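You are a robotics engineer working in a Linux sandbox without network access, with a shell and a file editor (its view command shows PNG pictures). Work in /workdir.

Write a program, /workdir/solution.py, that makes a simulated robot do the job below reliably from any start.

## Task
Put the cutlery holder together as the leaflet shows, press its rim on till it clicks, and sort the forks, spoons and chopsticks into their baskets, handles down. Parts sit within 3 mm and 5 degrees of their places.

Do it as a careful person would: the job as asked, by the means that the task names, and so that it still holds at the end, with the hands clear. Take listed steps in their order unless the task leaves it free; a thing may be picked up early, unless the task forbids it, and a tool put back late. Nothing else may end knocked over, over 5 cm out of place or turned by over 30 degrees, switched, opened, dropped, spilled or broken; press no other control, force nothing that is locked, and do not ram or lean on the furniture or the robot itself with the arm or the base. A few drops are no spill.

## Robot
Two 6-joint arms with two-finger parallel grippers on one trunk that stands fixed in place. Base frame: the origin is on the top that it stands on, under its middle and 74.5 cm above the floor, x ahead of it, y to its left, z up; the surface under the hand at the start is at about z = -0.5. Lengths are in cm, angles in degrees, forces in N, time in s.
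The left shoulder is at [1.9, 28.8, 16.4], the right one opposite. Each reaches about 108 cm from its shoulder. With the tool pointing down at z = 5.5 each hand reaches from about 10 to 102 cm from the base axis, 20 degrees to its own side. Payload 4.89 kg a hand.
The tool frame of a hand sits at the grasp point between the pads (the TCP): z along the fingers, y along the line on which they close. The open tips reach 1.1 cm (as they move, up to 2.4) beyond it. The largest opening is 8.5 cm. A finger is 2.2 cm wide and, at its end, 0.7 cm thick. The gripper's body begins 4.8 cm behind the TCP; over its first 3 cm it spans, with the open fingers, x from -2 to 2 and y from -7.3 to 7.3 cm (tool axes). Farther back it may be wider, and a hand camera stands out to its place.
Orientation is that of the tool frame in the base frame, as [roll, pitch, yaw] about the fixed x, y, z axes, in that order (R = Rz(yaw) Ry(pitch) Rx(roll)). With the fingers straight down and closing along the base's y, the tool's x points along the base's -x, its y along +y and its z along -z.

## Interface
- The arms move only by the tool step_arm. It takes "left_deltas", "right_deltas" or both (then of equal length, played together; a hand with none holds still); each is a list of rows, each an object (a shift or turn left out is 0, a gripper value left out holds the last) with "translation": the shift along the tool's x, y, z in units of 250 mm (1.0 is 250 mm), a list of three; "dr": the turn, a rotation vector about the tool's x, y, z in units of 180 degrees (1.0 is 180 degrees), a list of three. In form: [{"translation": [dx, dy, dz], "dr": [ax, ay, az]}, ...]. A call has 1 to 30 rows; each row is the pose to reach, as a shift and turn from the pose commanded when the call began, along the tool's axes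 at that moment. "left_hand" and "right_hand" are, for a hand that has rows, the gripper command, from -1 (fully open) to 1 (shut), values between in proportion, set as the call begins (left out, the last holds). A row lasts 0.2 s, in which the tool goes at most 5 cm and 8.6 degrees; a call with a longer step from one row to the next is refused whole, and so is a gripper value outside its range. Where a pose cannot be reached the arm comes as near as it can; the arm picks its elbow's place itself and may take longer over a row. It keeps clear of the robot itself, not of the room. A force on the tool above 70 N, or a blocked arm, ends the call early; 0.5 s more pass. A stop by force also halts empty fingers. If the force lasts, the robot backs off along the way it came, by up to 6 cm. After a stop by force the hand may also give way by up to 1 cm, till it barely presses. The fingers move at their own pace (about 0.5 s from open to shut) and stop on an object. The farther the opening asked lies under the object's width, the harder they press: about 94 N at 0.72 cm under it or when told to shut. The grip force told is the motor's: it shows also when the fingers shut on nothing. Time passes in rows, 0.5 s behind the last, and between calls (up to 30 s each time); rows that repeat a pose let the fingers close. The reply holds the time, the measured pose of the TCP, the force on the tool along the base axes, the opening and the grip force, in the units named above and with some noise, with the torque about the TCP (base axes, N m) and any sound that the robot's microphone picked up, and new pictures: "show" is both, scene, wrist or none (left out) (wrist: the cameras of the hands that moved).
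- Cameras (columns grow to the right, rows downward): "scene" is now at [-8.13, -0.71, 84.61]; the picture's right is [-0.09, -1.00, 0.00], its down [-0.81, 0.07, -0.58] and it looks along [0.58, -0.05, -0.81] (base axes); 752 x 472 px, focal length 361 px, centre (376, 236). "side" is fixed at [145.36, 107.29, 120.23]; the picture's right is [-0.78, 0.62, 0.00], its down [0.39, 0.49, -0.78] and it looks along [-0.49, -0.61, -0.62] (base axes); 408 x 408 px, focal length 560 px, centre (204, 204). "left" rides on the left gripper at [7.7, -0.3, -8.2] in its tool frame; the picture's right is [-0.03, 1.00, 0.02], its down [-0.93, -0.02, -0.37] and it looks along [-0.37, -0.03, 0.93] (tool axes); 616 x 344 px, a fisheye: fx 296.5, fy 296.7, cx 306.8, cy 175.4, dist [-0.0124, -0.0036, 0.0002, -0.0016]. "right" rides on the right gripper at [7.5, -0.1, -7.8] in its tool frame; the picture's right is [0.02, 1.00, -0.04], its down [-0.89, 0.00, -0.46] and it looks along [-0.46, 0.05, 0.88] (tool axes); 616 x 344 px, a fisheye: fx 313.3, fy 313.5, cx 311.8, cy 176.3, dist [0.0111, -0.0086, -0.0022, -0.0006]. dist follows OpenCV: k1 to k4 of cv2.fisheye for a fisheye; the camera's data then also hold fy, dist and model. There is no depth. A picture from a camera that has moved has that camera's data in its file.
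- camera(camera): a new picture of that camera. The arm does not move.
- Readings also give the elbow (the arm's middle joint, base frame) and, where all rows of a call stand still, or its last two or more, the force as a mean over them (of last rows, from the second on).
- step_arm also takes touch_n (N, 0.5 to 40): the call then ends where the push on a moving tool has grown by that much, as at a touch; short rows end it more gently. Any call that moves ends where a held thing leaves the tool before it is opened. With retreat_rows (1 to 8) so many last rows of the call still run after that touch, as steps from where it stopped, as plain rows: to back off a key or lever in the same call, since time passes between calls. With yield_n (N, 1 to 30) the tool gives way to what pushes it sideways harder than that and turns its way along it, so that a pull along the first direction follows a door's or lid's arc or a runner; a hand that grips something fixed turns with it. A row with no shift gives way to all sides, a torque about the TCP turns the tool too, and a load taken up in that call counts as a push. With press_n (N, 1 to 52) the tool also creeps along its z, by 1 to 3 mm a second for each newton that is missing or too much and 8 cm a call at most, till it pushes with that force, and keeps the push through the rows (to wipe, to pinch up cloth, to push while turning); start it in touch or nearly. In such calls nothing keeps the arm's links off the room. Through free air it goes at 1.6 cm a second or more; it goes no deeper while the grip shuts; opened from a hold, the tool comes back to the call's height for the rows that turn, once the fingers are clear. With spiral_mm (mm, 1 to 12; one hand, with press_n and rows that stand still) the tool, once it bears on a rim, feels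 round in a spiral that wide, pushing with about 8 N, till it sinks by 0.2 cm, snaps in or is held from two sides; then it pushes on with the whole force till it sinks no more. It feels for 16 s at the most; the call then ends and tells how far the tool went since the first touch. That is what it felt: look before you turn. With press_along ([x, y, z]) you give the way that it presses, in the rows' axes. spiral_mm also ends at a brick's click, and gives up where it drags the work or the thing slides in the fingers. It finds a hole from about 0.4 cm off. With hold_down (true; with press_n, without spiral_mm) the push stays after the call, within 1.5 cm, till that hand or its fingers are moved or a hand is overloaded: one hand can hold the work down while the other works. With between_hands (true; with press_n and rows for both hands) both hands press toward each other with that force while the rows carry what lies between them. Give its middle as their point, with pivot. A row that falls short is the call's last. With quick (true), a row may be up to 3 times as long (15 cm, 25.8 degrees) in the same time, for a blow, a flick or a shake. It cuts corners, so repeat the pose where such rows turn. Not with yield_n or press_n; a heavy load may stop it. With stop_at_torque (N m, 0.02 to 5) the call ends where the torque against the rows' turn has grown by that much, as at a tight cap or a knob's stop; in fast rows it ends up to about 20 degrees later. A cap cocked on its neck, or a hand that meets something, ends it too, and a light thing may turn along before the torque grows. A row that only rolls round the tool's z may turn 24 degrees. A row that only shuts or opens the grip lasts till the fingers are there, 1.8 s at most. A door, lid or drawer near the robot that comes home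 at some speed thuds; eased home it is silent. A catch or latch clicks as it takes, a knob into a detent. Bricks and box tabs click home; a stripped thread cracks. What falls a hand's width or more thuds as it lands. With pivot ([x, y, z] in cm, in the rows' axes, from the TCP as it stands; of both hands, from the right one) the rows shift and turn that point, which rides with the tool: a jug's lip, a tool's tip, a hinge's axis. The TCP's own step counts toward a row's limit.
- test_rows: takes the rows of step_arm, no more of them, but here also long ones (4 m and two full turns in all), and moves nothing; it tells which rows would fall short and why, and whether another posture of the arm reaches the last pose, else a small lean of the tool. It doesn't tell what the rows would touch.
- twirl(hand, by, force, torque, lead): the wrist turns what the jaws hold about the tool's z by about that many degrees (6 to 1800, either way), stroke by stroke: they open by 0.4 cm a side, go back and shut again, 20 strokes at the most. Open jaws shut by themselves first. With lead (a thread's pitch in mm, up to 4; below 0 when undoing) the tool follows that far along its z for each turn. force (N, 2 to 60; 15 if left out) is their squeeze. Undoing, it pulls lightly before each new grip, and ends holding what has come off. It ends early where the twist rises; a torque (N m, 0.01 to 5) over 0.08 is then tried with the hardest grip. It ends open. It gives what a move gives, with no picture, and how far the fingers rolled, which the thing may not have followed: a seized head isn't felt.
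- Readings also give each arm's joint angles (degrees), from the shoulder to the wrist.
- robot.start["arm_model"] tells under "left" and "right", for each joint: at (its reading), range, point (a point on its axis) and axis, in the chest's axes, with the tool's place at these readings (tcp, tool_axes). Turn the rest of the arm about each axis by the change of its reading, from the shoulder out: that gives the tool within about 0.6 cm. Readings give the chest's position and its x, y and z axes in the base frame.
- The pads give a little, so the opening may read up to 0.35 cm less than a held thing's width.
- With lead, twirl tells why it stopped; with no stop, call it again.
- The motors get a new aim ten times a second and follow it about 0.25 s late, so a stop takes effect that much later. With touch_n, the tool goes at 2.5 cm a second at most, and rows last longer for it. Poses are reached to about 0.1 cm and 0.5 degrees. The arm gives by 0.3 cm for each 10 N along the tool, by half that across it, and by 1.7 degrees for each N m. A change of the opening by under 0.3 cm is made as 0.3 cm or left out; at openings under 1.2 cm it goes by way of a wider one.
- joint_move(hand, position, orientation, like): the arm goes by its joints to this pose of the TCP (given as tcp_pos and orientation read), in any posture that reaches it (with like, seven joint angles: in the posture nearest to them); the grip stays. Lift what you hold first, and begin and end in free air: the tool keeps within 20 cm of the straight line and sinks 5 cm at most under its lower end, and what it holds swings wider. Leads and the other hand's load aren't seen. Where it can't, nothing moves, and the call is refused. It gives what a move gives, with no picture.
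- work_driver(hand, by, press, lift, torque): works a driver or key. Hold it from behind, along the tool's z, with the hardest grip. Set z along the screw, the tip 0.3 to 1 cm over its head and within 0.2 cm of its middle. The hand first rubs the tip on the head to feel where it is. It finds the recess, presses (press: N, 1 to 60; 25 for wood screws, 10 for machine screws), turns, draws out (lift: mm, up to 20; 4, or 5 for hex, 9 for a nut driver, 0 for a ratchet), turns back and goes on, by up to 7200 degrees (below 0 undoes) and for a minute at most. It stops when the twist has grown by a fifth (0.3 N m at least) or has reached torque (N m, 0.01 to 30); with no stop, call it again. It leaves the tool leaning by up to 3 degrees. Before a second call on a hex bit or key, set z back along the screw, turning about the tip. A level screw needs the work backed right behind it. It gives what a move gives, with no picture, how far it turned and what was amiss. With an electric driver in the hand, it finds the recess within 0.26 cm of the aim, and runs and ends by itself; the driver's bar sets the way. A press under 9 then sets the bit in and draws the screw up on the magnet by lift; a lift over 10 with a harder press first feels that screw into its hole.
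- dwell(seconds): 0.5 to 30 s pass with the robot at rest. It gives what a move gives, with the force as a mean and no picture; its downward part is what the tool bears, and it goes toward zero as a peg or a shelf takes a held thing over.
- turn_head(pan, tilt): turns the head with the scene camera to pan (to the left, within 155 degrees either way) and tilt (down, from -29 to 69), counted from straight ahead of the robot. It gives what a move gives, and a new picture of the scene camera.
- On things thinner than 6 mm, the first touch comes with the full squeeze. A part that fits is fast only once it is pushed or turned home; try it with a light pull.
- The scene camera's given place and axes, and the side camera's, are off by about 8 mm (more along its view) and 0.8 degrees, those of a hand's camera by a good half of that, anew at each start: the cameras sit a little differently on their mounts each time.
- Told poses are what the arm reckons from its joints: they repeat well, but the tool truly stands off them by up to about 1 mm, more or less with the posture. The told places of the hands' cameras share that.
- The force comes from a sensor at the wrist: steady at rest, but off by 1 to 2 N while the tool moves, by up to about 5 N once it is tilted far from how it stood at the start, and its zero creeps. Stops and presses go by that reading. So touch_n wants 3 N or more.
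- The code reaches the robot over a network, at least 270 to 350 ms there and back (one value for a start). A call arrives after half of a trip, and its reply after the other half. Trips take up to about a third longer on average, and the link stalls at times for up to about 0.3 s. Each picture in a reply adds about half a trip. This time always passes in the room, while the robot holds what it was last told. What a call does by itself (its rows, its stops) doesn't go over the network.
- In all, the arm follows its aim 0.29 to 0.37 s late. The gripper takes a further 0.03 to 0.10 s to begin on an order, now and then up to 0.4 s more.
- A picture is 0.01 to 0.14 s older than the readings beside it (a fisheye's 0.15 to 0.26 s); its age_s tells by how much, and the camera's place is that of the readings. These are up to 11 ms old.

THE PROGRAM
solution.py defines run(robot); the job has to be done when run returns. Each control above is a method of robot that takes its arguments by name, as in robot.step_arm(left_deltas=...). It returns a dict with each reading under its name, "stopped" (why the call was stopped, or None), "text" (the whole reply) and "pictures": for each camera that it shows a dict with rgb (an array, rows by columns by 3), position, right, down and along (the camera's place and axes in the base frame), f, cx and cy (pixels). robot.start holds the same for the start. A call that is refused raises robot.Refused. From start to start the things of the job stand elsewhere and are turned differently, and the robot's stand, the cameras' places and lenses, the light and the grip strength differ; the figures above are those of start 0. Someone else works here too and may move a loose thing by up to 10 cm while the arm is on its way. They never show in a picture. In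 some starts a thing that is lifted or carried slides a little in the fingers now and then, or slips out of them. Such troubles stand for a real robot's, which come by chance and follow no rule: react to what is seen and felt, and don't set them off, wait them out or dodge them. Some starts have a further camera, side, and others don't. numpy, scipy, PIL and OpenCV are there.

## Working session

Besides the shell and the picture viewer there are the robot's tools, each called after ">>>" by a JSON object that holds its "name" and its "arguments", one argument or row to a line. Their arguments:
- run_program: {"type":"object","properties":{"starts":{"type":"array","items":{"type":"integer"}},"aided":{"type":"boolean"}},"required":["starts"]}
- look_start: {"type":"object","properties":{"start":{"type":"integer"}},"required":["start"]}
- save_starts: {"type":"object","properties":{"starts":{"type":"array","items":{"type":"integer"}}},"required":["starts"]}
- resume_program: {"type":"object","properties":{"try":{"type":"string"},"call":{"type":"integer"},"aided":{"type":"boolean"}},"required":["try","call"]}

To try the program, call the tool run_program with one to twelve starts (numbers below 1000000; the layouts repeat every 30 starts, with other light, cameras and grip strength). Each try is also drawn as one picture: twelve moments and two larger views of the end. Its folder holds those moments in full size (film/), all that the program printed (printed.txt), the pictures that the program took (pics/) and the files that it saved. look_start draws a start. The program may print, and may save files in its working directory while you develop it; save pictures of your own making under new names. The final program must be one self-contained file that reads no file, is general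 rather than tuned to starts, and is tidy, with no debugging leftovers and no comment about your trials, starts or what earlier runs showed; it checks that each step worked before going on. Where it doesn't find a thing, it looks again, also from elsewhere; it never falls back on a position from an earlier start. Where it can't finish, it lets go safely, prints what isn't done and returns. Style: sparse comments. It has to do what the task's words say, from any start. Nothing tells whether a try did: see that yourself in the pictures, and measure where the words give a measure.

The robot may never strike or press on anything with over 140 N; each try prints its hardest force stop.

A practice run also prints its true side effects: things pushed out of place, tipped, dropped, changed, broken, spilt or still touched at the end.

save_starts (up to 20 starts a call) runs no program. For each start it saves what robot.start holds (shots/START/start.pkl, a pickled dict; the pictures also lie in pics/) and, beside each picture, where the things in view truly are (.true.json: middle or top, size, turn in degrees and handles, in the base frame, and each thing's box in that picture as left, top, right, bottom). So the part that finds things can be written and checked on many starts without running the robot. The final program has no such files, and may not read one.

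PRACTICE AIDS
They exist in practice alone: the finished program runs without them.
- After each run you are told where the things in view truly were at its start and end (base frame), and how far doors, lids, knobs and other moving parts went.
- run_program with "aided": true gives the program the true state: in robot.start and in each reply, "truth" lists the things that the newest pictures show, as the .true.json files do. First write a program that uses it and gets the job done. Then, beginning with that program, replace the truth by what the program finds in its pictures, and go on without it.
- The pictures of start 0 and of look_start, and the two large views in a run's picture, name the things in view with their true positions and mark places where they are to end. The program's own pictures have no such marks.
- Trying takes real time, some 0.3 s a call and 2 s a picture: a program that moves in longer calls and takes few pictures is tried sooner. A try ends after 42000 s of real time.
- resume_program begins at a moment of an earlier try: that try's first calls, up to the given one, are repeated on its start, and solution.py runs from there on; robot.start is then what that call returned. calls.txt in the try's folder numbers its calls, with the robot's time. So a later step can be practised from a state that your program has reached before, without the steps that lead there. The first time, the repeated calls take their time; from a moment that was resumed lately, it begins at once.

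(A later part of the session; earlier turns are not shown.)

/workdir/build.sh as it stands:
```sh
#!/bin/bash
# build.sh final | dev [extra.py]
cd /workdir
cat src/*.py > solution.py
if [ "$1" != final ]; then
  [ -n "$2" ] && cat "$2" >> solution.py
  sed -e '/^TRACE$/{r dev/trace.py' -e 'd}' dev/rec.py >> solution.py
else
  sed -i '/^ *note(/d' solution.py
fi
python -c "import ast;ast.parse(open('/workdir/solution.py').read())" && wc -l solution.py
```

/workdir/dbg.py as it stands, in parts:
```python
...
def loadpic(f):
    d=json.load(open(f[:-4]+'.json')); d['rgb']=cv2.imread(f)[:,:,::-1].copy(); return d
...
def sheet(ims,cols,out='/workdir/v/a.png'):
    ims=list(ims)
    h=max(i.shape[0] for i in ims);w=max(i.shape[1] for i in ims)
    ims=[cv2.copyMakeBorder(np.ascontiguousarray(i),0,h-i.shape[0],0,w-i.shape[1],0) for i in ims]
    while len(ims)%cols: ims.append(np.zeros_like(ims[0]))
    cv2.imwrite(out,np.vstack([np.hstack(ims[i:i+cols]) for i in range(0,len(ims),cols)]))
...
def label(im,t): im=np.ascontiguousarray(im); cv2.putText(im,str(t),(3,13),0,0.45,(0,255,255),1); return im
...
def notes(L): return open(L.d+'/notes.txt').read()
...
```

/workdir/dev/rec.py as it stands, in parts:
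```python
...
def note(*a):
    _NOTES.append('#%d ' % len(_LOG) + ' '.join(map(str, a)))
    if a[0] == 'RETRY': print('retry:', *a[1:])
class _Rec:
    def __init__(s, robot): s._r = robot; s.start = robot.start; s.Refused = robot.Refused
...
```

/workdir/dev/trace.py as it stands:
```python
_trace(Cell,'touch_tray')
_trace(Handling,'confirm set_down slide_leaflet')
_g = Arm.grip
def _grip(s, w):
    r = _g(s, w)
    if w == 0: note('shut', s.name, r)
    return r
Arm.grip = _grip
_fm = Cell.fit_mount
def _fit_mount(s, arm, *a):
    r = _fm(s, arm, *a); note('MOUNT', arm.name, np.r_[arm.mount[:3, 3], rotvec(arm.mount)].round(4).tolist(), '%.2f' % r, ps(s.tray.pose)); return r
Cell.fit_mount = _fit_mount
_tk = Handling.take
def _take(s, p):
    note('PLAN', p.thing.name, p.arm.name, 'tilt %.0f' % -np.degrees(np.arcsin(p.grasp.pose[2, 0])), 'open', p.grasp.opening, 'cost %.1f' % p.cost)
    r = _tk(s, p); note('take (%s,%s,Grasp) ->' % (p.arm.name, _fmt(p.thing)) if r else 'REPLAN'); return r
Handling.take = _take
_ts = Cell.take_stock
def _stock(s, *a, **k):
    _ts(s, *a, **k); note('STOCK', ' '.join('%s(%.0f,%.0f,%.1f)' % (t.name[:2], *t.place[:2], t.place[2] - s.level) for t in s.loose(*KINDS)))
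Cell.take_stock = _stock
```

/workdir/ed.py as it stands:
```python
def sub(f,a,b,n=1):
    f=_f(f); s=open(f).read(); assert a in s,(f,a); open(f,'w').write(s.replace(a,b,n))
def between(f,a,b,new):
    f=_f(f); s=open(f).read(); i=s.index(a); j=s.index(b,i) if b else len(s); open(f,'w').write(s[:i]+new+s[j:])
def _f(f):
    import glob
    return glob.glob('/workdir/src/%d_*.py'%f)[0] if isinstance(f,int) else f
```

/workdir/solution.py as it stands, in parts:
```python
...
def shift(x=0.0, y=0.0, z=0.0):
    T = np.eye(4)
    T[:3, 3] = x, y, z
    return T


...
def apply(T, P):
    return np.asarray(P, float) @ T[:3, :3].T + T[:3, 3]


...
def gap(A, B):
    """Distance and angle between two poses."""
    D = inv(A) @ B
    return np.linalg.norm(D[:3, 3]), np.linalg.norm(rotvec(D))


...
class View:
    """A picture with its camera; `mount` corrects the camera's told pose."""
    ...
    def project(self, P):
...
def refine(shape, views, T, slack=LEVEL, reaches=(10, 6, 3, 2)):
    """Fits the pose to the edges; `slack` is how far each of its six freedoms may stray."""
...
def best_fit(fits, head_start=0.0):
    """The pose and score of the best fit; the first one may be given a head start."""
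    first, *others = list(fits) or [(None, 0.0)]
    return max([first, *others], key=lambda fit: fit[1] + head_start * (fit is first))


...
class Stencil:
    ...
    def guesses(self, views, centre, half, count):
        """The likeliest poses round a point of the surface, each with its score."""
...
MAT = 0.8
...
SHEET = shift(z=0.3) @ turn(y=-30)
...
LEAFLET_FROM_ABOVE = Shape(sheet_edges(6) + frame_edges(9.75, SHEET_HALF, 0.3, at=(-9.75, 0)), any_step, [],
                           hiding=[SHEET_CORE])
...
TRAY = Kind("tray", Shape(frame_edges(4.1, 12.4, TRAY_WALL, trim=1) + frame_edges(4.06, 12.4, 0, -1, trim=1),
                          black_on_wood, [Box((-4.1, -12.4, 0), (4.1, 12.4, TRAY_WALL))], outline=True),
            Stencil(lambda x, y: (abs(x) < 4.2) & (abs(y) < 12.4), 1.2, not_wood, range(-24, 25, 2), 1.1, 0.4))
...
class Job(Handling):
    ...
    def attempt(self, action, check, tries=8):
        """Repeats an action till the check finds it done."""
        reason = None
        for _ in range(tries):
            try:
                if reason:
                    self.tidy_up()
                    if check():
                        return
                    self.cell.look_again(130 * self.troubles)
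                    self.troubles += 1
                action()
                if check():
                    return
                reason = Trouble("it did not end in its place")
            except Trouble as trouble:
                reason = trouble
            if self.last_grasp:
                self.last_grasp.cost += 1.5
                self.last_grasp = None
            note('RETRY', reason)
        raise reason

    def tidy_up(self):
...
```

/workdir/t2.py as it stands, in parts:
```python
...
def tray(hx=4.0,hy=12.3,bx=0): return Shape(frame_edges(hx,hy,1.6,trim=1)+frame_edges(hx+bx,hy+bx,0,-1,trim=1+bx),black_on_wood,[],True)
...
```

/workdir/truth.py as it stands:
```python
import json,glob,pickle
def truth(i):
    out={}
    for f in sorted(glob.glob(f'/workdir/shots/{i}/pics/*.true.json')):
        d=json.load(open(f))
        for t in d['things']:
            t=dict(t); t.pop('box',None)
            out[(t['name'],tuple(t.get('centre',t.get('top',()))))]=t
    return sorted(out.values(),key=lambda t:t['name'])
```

```bash
cd /workdir && awk -F'[# ]' '$2>=60 && $2<=88' runs/033_start212/notes.txt | cut -c1-170; echo; for r in runs/03[34]_*; do echo "$(basename $r) $(grep -m1 'load sleeve' $r/notes.txt | cut -d' ' -f4-) | $(grep -m1 ' seat ' $r/notes.txt | cut -d' ' -f3-) | $(grep -m1 ' holder ' $r/notes.txt| cut -d' ' -f3-)"; done | tr -s ' ' | cut -c1-200
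```

```text
#60 STOCK sp(53,29,-0.0) sp(62,-36,0.1) fo(59,-42,0.0) ch(42,29,0.0) fo(55,22,-0.2) sp(61,-27,0.1) ch(49,-34,0.1) sp(55,16,-0.2) fo(60,-32,0.1) re(30,29,-0.2) ch(38,28,-0
#60 PLAN sleeve right tilt 0 open 8.5 cost 1.3
#62  confirm (sleeve[61.39 -1.77  0.4 ][ 0.  0. 13.],(View)) -> True
#64  confirm (sleeve[61.42 -1.79  0.4 ][ 0.  0. 13.],(View,View)) -> True
#68 shut right 6.79
#69 take (right,sleeve[61.42 -1.79  0.4 ][ 0.  0. 13.],Grasp) ->
#71 load sleeve [ 0.   -0.15 -0.04][ 0.2 -0.   0.1] 0.78 1 0
#75 TEXT stopped in row 6 (right hand): touch
#75 seat [-0.01 -0.04  0.51][-0.1  0.3 -0.1] [-0.3  0.4 -1.1]
#77 TEXT stopped in row 4 (right hand): touch
#77 seat [ 0.   -0.04  0.44][-0.2  0.4 -0.1] [-0.1 -1.6 -0.5]
#78 TEXT the right tool went since the first touch: [-0.31, 0.0, -0.15]
#80 TEXT stopped in row 4 (right hand): touch
#80 seat [-0.25  0.13 -0.08][-0.1  0.  -2.7] [-1.4 -1.5  0.7]
#87 holder [-0.28  0.17  0.  ][ 0.   0.  -2.5] 0.82
#87 sits sleeve 0.83
#87 PLAN green basket right tilt 18 open 8.5 cost 4.4

033_start199 [ 0.01 -0.15 0.06][ 0. -0. 0.3] 0.77 1 0 | [ 0.02 -0.02 0.65][-0.2 0.1 -0.1] [ 0.2 0.1 -2.7] | [0.03 0.05 0. ][0. 0. 0.4] 0.87
033_start204 [-0.01 -0.27 0.09][-0.3 -0. -0.1] 0.81 1 0 | [-0.01 -0.09 0.02][-0.2 -0.1 -0.3] [ 0.1 0.2 -1.3] | [-0.06 -0.03 0. ][ 0. 0. -0.2] 0.89
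033_start205 [-0.06 0.1 -0.1 ][ 1. -0.1 -0.1] 0.72 1 0 | [-0.05 0.05 0.09][-0.1 0. -0. ] [ 0.3 -0.3 -1.8] | [-0.04 0.01 0. ][0. 0. 0.] 0.84
033_start207 [ 0. -0.29 0. ][-0.3 -0. -0.2] 0.88 1 0 | [-0.1 0.02 0.09][0.1 0.1 0.1] [ 0.2 -1.1 0.4] | [-0.05 -0.01 0. ][ 0. 0. -0.1] 0.88
033_start208 [ 0.02 -0. -0.02][ 1. -0. -0.1] 0.68 1 0 | [ 0.05 -0.01 0.07][ 0.1 -0. -0.1] [-0.2 -0.4 0. ] | [ 0.03 -0.11 0. ][ 0. 0. -0.1] 0.10
033_start209 [0.07 0.22 0.14][ 0.6 0.1 -0.2] 0.92 1 0 | [-0. 0.03 0.13][-0. -0.2 0. ] [ 0.3 0.3 -1.5] | [-0.02 0.11 0. ][ 0. 0. -0.3] 0.82
033_start210 [ 0.03 -0.06 -0. ][ 0.1 0. -0. ] 0.62 1 0 | [-0.05 -0.05 0.55][-0.2 0.2 0. ] [ 0.4 -0.1 -1.8] | [0.02 0.01 0. ][ 0. 0. -0.1] 0.89
033_start211 [ 0.04 -0.27 0.04][-0.4 -0. -0.1] 0.77 1 0 | [ 0. -0.02 0.07][-0.1 0.2 -0.3] [-0.3 -0.5 -1.1] | [-0. 0.04 0. ][ 0. 0. -0.4] 0.86
033_start212 [ 0. -0.15 -0.04][ 0.2 -0. 0.1] 0.78 1 0 | [-0.01 -0.04 0.51][-0.1 0.3 -0.1] [-0.3 0.4 -1.1] | [-0.28 0.17 0. ][ 0. 0. -2.5] 0.82
033_start216 [-0.01 -0.18 -0.02][-0.2 -0.1 -0.1] 0.80 1 0 | [-0.01 -0.04 0.1 ][-0.3 0.3 -0.3] [-0.2 0.3 -0.9] | [-0.01 0.03 0. ][ 0. 0. -0.3] 0.87
033_start2239 [-0.03 0.04 0.13][ 1.4 -0. -0.1] 0.70 1 0 | [-0.04 0.02 0.09][0. 0.1 0. ] [-0.3 0. -1. ] | [-0.06 0.05 0. ][ 0. 0. -0.2] 0.85
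033_start228 [ 0.05 0.15 -0.03][0.4 0.1 0.1] 0.96 1 0 | [ 0.02 -0.01 0.1 ][-0.3 -0. 0. ] [-0.2 -0.8 -0.6] | [0.06 0.01 0. ][ 0. 0. -0.1] 0.88
034_start213 [ 0.03 -0.15 -0.04][ 0. -0. 0.2] 0.74 1 0 | [-0.01 0.01 0.75][ 0.1 -0. -0.1] [-0.5 -1.7 -0.1] | [-0.05 -0.06 0. ][0. 0. 0.3] 0.86
034_start214 [-0.01 -0.13 0.09][ 0.3 -0.1 0.1] 0.87 1 0 | [0.03 0.06 0.06][-0. 0.2 0.2] [-0.9 -0.3 1.4] | [0.06 0.04 0. ][0. 0. 0.2] 0.88
034_start215 [0. 0.23 0.01][0.6 0. 0.1] 0.82 1 0 | [0.01 0.03 0.6 ][0.2 0. 0.2] [ 0.1 0.2 -1.3] | [-0.03 -0.04 0. ][0. 0. 0.2] 0.84
034_start217 [-0.01 -0.1 0.12][-1.1 0. 0.1] 0.78 1 0 | [0.01 0.03 0.06][0.1 0.1 0.1] [ 0.2 -0.4 -1. ] | [ 0.01 -0.03 0. ][0. 0. 0.3] 0.85
034_start218 [-0.01 0.21 0.01][ 0.6 -0. 0.1] 0.82 1 0 | [-0.03 0.04 0.05][-0.2 0. -0.2] [ 0.1 -0.1 0.9] | [-0. 0.01 0. ][ 0. 0. -0.1] 0.84
034_start219 [-0.04 0.07 0.02][-0.2 -0. 0.1] 0.82 1 0 | [-0.01 0.01 0.57][0. 0.1 0.2] [ 0.6 1. -1.9] | [-0.09 -0.06 0. ][0. 0. 0.4] 0.85
034_start220 [-0.02 -0.08 0.08][ 0.3 -0. -0.2] 0.82 1 0 | [-0.01 -0.01 0.03][0.1 0. 0.1] [-0.4 -0.9 -3.1] | [ 0.12 -0.22 0. ][0. 0. 0.] 0.13
034_start221 [0.08 0.01 0.04][0.6 0. 0.1] 0.84 1 0 | [-0.02 -0.06 0.06][-0. -0.2 -0.3] [ 0.1 -0.2 -1.8] | [0.21 0.11 0. ][ 0. 0. -0.] 0.14
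034_start222 [ 0.03 0.04 -0.03][-0.4 0. -0.1] 0.78 1 0 | [ 0.02 -0.03 0.05][-0.1 -0.1 -0.1] [-0.7 -0.1 0.8] | [-0.05 -0.02 0. ][ 0. 0. -0.] 0.94
034_start223 [-0.04 0.02 0.02][-0.1 -0. 0.2] 0.87 1 0 | [-0.02 -0.02 0.03][-0.1 0.1 0.1] [-0.5 -0.7 1.3] | [-0.04 -0.03 0. ][0. 0. 0.3] 0.88
034_start224 [ 0.01 0.04 -0.05][-0. 0. 0.2] 0.90 1 0 | [ 0. -0.03 0.19][-0. 0.1 -0. ] [-1.4 0.6 -2.3] | [-0.02 -0.09 0. ][0. 0. 0.2] 0.86
034_start225 [-0.05 0.15 0.31][ 2.5 -0.1 0.1] 0.73 1 0 | [ 0.12 -0.02 0.33][ 0. -0.2 -0.2] [-0.3 0. 0.9] | [0.39 0.13 0. ][0. 0. 0.1] 0.82
```

```bash
cd /workdir && sed -n '1,4p;258,266p;520,524p' runs/033_start208/calls.txt | cut -c1-260; ls runs/033_start208/film; cat track.py
```

```text
1 0.3 s camera
2 5.1 s step_arm
3 7.6 s step_arm
4 8.1 s camera
258 615.5 s camera
259 617.7 s step_arm
260 619.1 s dwell
261 622.3 s step_arm
262 624.1 s step_arm
263 625.8 s step_arm
264 627.8 s step_arm
265 630.0 s step_arm
266 634.8 s step_arm
520 1293.7 s step_arm
521 1295.5 s step_arm
522 1300.8 s step_arm
523 1304.9 s step_arm
524 1307.1 s step_arm
00_0s.png
01_46s.png
02_90s.png
03_180s.png
04_312s.png
05_487s.png
06_679s.png
07_940s.png
08_1163s.png
09_1435s.png
10_1680s.png
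11_1983s.png
from hull import *
def track(d,show=True):
    L=Log(d); lf=leaflets(L); cur=None; last=None; out=[]
    for n,h in L.shots():
        if n<25: continue
        leaf=[p for k,p,s in lf if k<n][-1]
        if leaf is None: continue
        if leaf is not last: cur=last=leaf
        try: v=lview(L,n)
        except KeyError: continue
        pts=apply(cur,LEAFLET.edges[:,0]); seen=v.sees(pts)
        if seen.sum()<14: continue
        pose,score=best_fit(refine(LEAFLET,[v],cur@flat(x,0,0,a),(3,3,0,0,0,10),reaches=(16,10,5,3)) for x in (-1.5,0,1.5) for a in (-4,0,4))
        if score>0.5: cur=pose; out.append((n,h,seen.sum(),inv(leaf)@pose,score))
    return out
if __name__=='__main__':
    for d in sys.argv[1:]:
        print(d)
        for n,h,k,D,s in track(d): print('  ',n,h,k,ps(D),'%.2f'%s)
```

```bash
cd /workdir && cat > leafcheck.py <<'E'
# leafcheck.py GLOB: the leaflet's shift between the start picture and the last film frame (scene camera)
from dbg import *
from truth import truth
def fit(v,guesses,slack): return best_fit(refine(LEAFLET_FROM_ABOVE,[v],g,slack,(10,6,4,3)) for g in guesses)
ims=[]
for d in sorted(glob.glob('runs/'+sys.argv[1])):
    p=loadpic(d+'/pics/001_scene.png'); a=View(p)
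    b=View(dict(p,rgb=cv2.imread(sorted(glob.glob(d+'/film/*.png'))[-1])[:,:,::-1].copy()))
    g,_=best_fit(TRAY.stencil.guesses([a],np.array([50,0,0.3]),(22,32),1)); tray=refine(TRAY.shape,[a],g,reaches=(4,3,2))[0]
    A,sa=fit(a,[tray@shift(-16.5,y,-MAT) for y in range(-15,16,3)],(5,5,1,0,0,10))
    B,sb=fit(b,[A@shift(x,y) for x in (-3,0,3) for y in range(-18,19,3)],(5,5,0,0,0,10))
    print(d[5:],'leaflet %.1f cm %.1f deg'%gap(A,B),'(fits %.2f %.2f)'%(sa,sb))
    c=b.project(apply(tray,(0,0,9))); im=cv2.getRectSubPix(b.rgb.astype(np.uint8)[:,:,::-1].copy(),(130,90),tuple(map(float,c)))
    im=(255*(im/255.)**0.7).astype(np.uint8); ims.append(label(cv2.resize(im,None,fx=3,fy=3,interpolation=cv2.INTER_CUBIC),d.split('start')[1]))
sheet(ims,4)
E
./py leafcheck.py '033_*'; ./py leafcheck.py '034_*'
cat > /tmp/a.py <<'E'
from ed import *
sub(60,'''                if reason:
                    self.tidy_up()
''','''                if reason:
                    print(f"Trying again: {reason}.")
                    self.tidy_up()
''')
sub('/workdir/dev/rec.py',"    if a[0] == 'RETRY': print('retry:', *a[1:])\n",'')
E
./py /tmp/a.py; ./build.sh final; grep -n "print(" solution.py; grep -cE "note\(|_tb|ps\(" solution.py; grep -nE "note\(|_tb|\bps\(" solution.py
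```

```text
034_start213 leaflet 15.6 cm 0.8 deg (fits 0.74 0.38)
034_start214 leaflet 16.4 cm 0.1 deg (fits 0.59 0.41)
034_start215 leaflet 16.5 cm 0.6 deg (fits 0.58 0.44)
034_start217 leaflet 16.1 cm 2.9 deg (fits 0.58 0.28)
034_start218 leaflet 19.1 cm 1.3 deg (fits 0.57 0.45)
034_start219 leaflet 9.7 cm 2.7 deg (fits 0.62 0.36)
034_start220 leaflet 18.7 cm 0.2 deg (fits 0.71 0.41)
034_start221 leaflet 18.6 cm 2.9 deg (fits 0.65 0.26)
034_start222 leaflet 14.9 cm 0.1 deg (fits 0.74 0.41)
034_start223 leaflet 20.8 cm 0.4 deg (fits 0.71 0.30)
034_start224 leaflet 18.9 cm 3.7 deg (fits 0.55 0.32)
034_start225 leaflet 11.6 cm 0.4 deg (fits 0.68 0.38)
1987 solution.py
435:        inside = footprint(x, y)
1757:                    print(f"Trying again: {reason}.")
1944:            print(f"Gave up {steps[0].name}: {trouble}.")
1969:                print(f"Not tidied up: {trouble}.")
1979:            print(f"Stopped: {error}.")
1983:        print(f"Not done: {left}." if left else "The holder is assembled and the cutlery is sorted.")
14Traceback (most recent call last):
  File "/workdir/leafcheck.py", line 7, in <module>
    p=loadpic(d+'/pics/001_scene.png'); a=View(p)
  File "/workdir/dbg.py", line 5, in loadpic
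    d=json.load(open(f[:-4]+'.json')); d['rgb']=cv2.imread(f)[:,:,::-1].copy(); return d
                ~~~~^^^^^^^^^^^^^^^^
FileNotFoundError: [Errno 2] No such file or directory: 'runs/033_start199/pics/001_scene.json'
```

View /workdir/v/a.png

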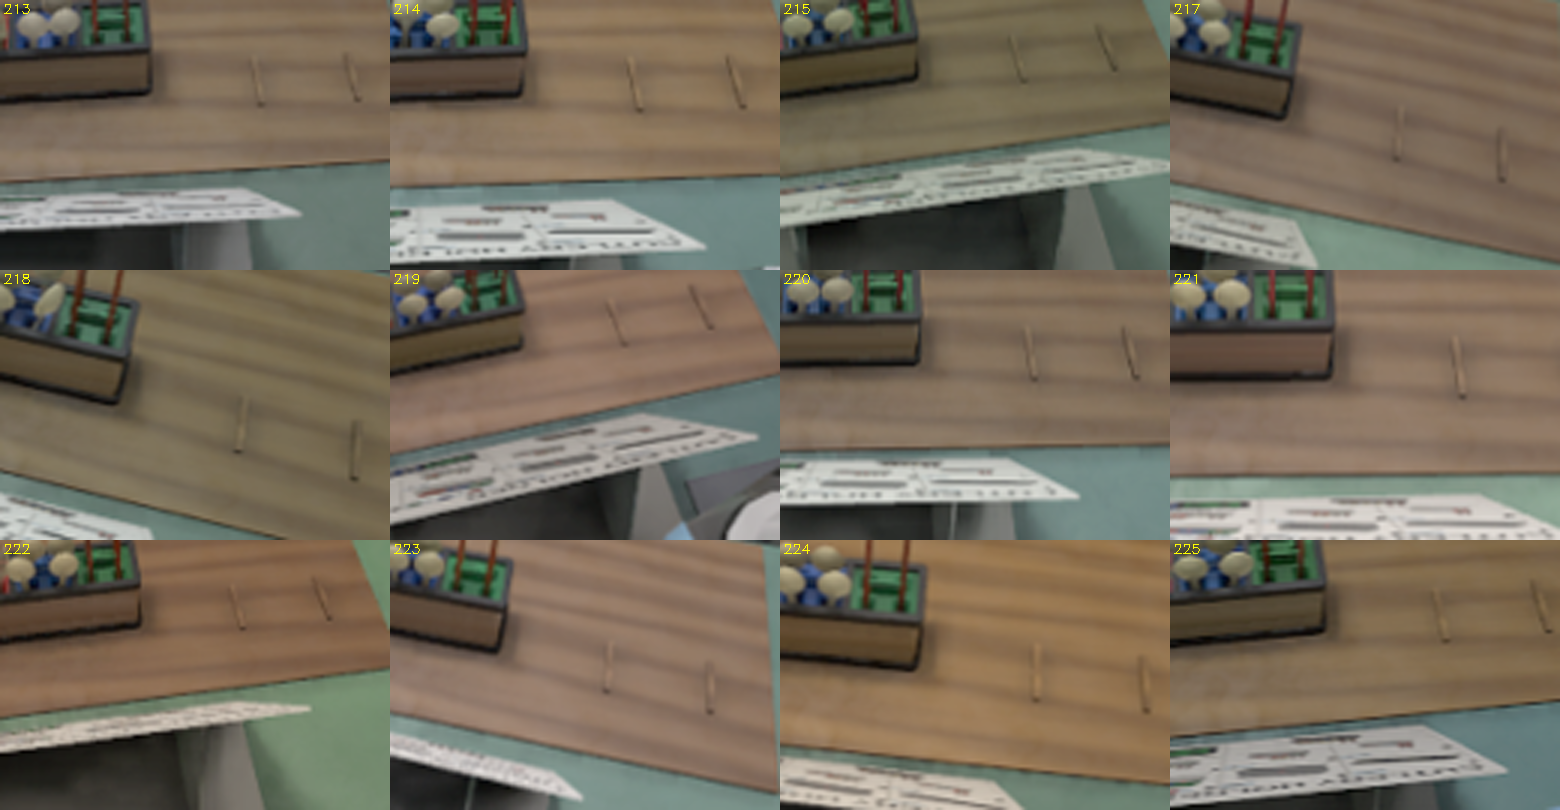

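```bash
cd /workdir && python -c "
import cv2,glob
print(cv2.imread('runs/034_start213/pics/001_scene.png').shape, cv2.imread(sorted(glob.glob('runs/034_start213/film/*'))[-1]).shape)"
cat > /tmp/a.py <<'E'
from ed import *
f='/workdir/leafcheck.py'
sub(f,"p=loadpic(d+'/pics/001_scene.png')","p=loadpic(sorted(glob.glob(d+'/pics/*_scene.png'))[1])")
sub(f,"rgb=cv2.imread(sorted(glob.glob(d+'/film/*.png'))[-1])[:,:,::-1].copy()","rgb=cv2.resize(cv2.imread(sorted(glob.glob(d+'/film/*.png'))[-1]),p['rgb'].shape[1::-1],interpolation=cv2.INTER_CUBIC)[:,:,::-1].copy()")
E
./py /tmp/a.py; ./py leafcheck.py '033_*'; ./py leafcheck.py '034_*'
```

```text
(472, 752, 3) (400, 640, 3)
033_start199 leaflet 0.2 cm 0.8 deg (fits 0.64 0.64)
033_start204 leaflet 0.2 cm 0.1 deg (fits 0.60 0.61)
033_start205 leaflet 4.3 cm 0.3 deg (fits 0.68 0.69)
033_start207 leaflet 0.2 cm 0.1 deg (fits 0.66 0.67)
033_start208 leaflet 0.2 cm 0.2 deg (fits 0.69 0.71)
033_start209 leaflet 0.7 cm 0.8 deg (fits 0.59 0.60)
033_start210 leaflet 0.1 cm 0.0 deg (fits 0.64 0.63)
033_start211 leaflet 0.3 cm 0.3 deg (fits 0.71 0.69)
033_start212 leaflet 3.8 cm 0.5 deg (fits 0.58 0.64)
033_start216 leaflet 0.5 cm 0.4 deg (fits 0.71 0.70)
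033_start2239 leaflet 0.3 cm 0.0 deg (fits 0.55 0.62)
033_start228 leaflet 0.1 cm 0.3 deg (fits 0.67 0.68)
034_start213 leaflet 0.1 cm 0.6 deg (fits 0.74 0.65)
034_start214 leaflet 0.1 cm 0.1 deg (fits 0.59 0.62)
034_start215 leaflet 2.1 cm 0.1 deg (fits 0.58 0.65)
034_start217 leaflet 4.5 cm 0.6 deg (fits 0.58 0.59)
034_start218 leaflet 0.3 cm 0.0 deg (fits 0.57 0.54)
034_start219 leaflet 1.3 cm 1.1 deg (fits 0.62 0.67)
034_start220 leaflet 0.2 cm 0.1 deg (fits 0.71 0.63)
034_start221 leaflet 0.2 cm 0.1 deg (fits 0.65 0.74)
034_start222 leaflet 0.1 cm 0.6 deg (fits 0.74 0.74)
034_start223 leaflet 0.2 cm 0.3 deg (fits 0.71 0.71)
034_start224 leaflet 0.2 cm 1.0 deg (fits 0.55 0.58)
034_start225 leaflet 3.8 cm 0.1 deg (fits 0.68 0.67)
```

View /workdir/v/a.png

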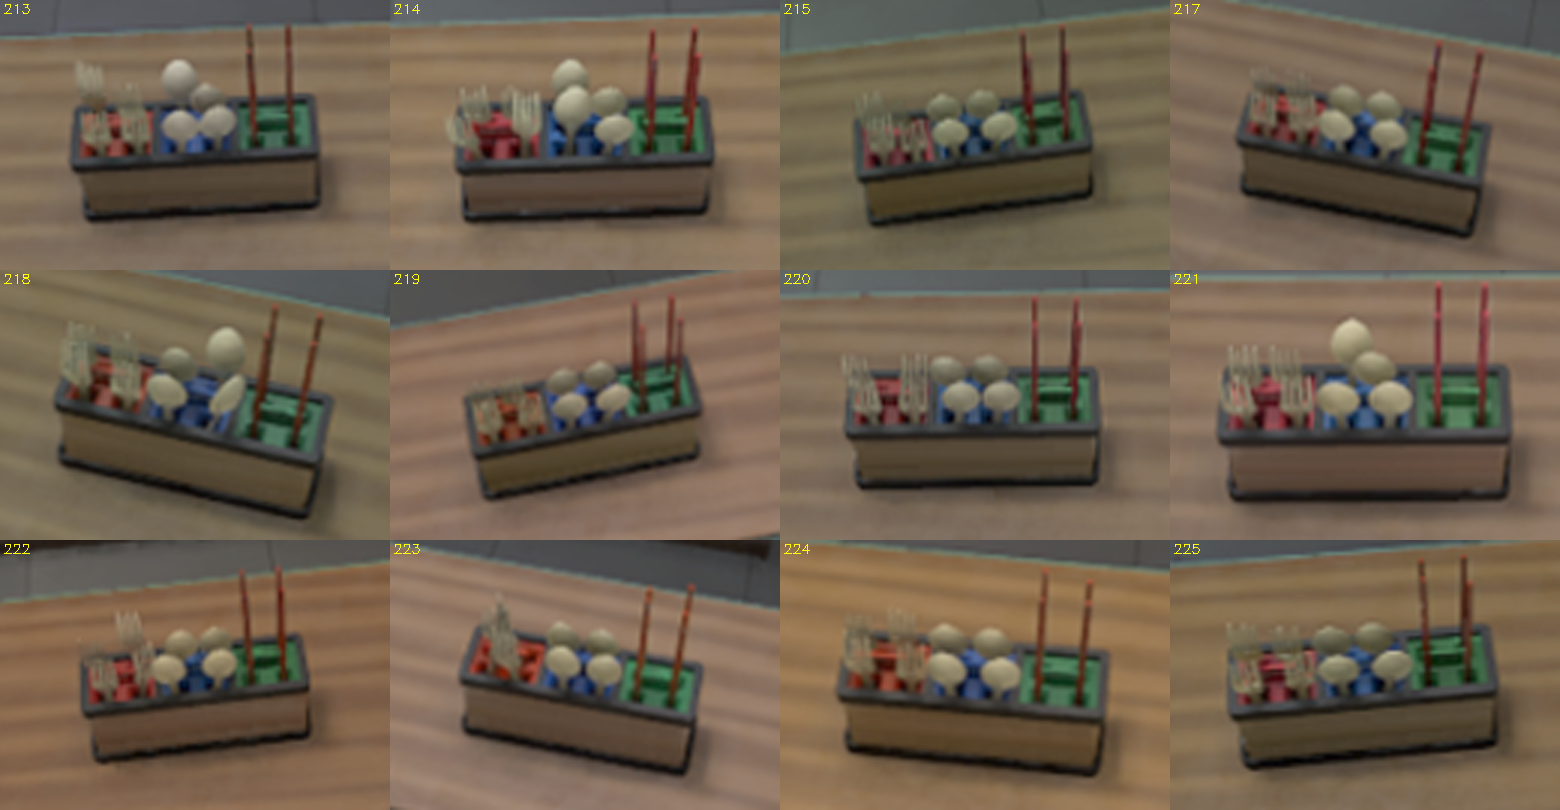

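```bash
cd /workdir && cat > /tmp/a.py <<'E'
from dbg import *
ims=[]
for r in ('033_start205','033_start212','034_start215','034_start217','034_start225'):
    d='runs/'+r; t=open(d+'/notes.txt').read()
    home=re.findall(r'slide_leaflet \((\[.*?\]\[.*?\])\)',t); last=re.findall(r'# ?\d+ leaflet (.*)',t)
    print(r,'never moved' if not home else 'home %s end %s'%(home[-1],last[-1]))
    f=sorted(glob.glob(d+'/film/*.png'))
    for k in (0,1,-1): ims.append(label(cv2.resize(cv2.imread(f[k])[170:370,150:500],None,fx=1.4,fy=1.4,interpolation=cv2.INTER_CUBIC),r[9:]+' '+os.path.basename(f[k])))
sheet(ims,3)
E
./py /tmp/a.py
```

```text
033_start205 never moved
033_start212 home [30.41 -8.71 -0.4 ][0.  0.  7.7] end [30.31 -8.77 -0.4 ][0.  0.  7.7]
034_start215 never moved
034_start217 home [30.7  15.63 -0.14][ 0.   0.  -1.9] end [30.65 15.82 -0.14][ 0.   0.  -1.5]
034_start225 home [26.81  3.81 -0.31][0.  0.  1.6] end [26.67  3.81 -0.31][0.  0.  1.8]
```

View /workdir/v/a.png

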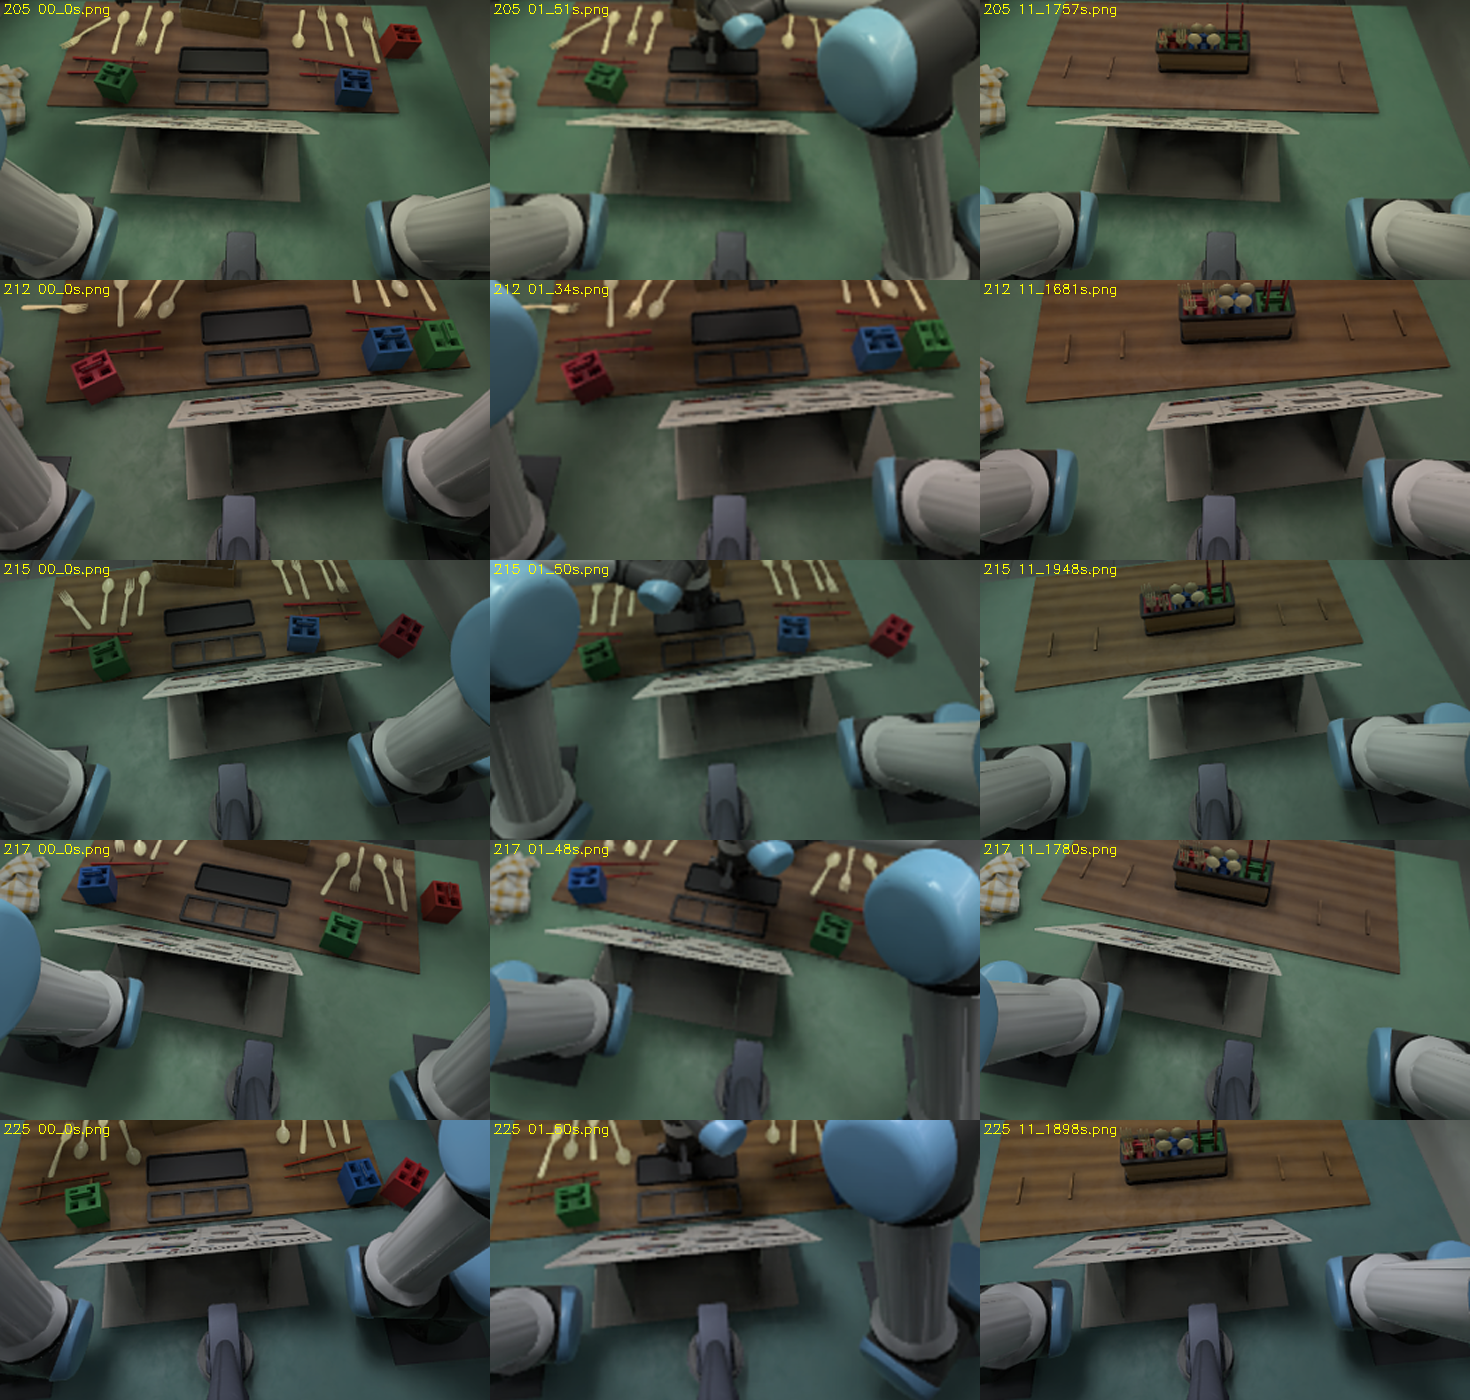

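```bash
cd /workdir && cat > leafcheck.py <<'E'
# leafcheck.py GLOB: how far each half of the leaflet's sheet moved between the first and last film frames
from dbg import *
ims=[]
for d in sorted(glob.glob('runs/'+sys.argv[1])):
    p=loadpic(sorted(glob.glob(d+'/pics/*_scene.png'))[1]); v=View(p); film=sorted(glob.glob(d+'/film/*.png'))
    a,b=(cv2.resize(cv2.imread(film[k]),p['rgb'].shape[1::-1],interpolation=cv2.INTER_CUBIC) for k in (0,-1))
    g,_=best_fit(TRAY.stencil.guesses([v],np.array([50,0,0.3]),(22,32),1)); tray=refine(TRAY.shape,[v],g,reaches=(4,3,2))[0]
    A,_=best_fit(refine(LEAFLET_FROM_ABOVE,[v],tray@shift(-16.5,y,-MAT),(5,5,1,0,0,10),(10,6,4,3)) for y in range(-15,16,3))
    out=[]
    for y in (-12,12):
        q=apply(A@SHEET,(0,y,20)); c=tuple(map(float,np.round(v.project(q))))
        m=cv2.matchTemplate(cv2.getRectSubPix(b,(261,81),c),cv2.getRectSubPix(a,(81,21),c),cv2.TM_CCOEFF_NORMED)
        i,j=np.unravel_index(m.argmax(),m.shape); out.append('%.1f cm (match %.2f)'%(np.hypot(i-30,j-90)*np.linalg.norm(q-v.eye)/v.focal[0],m.max()))
    print(d[5:],*out)
    im=cv2.getRectSubPix(b,(130,90),tuple(map(float,v.project(apply(tray,(0,0,9))))))
    im=(255*(im/255.)**0.7).astype(np.uint8); ims.append(label(cv2.resize(im,None,fx=3,fy=3,interpolation=cv2.INTER_CUBIC),d.split('start')[1]))
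sheet(ims,4)
E
./py leafcheck.py '03[34]_*'; ./build.sh final; md5sum solution.py
```

```text
033_start199 0.4 cm (match 0.90) 0.0 cm (match 0.97)
033_start204 0.0 cm (match 0.99) 0.0 cm (match 1.00)
033_start205 0.0 cm (match 1.00) 0.0 cm (match 0.93)
033_start207 0.0 cm (match 0.96) 0.2 cm (match 0.92)
033_start208 0.0 cm (match 0.97) 0.0 cm (match 0.95)
033_start209 0.5 cm (match 0.93) 0.7 cm (match 0.94)
033_start210 0.0 cm (match 0.97) 0.0 cm (match 1.00)
033_start211 0.2 cm (match 0.96) 0.2 cm (match 0.99)
033_start212 0.3 cm (match 0.92) 0.2 cm (match 0.96)
033_start216 0.2 cm (match 0.98) 0.6 cm (match 0.93)
033_start2239 0.2 cm (match 0.95) 0.2 cm (match 0.94)
033_start228 6.6 cm (match 0.72) 0.2 cm (match 0.72)
034_start213 0.2 cm (match 0.97) 0.0 cm (match 0.93)
034_start214 0.0 cm (match 0.98) 0.0 cm (match 0.98)
034_start215 0.0 cm (match 0.97) 0.0 cm (match 0.99)
034_start217 0.0 cm (match 0.97) 0.3 cm (match 0.89)
034_start218 0.2 cm (match 0.98) 0.2 cm (match 0.98)
034_start219 0.4 cm (match 0.91) 0.4 cm (match 0.97)
034_start220 0.0 cm (match 0.89) 0.0 cm (match 0.96)
034_start221 0.0 cm (match 0.97) 0.0 cm (match 1.00)
034_start222 0.4 cm (match 0.94) 0.3 cm (match 0.97)
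034_start223 0.0 cm (match 1.00) 0.0 cm (match 0.97)
034_start224 0.5 cm (match 0.89) 0.4 cm (match 0.87)
034_start225 0.0 cm (match 0.92) 0.0 cm (match 0.99)
1987 solution.py
f1ba4f1f02ab91db519574768bc1ee8a  solution.py
```

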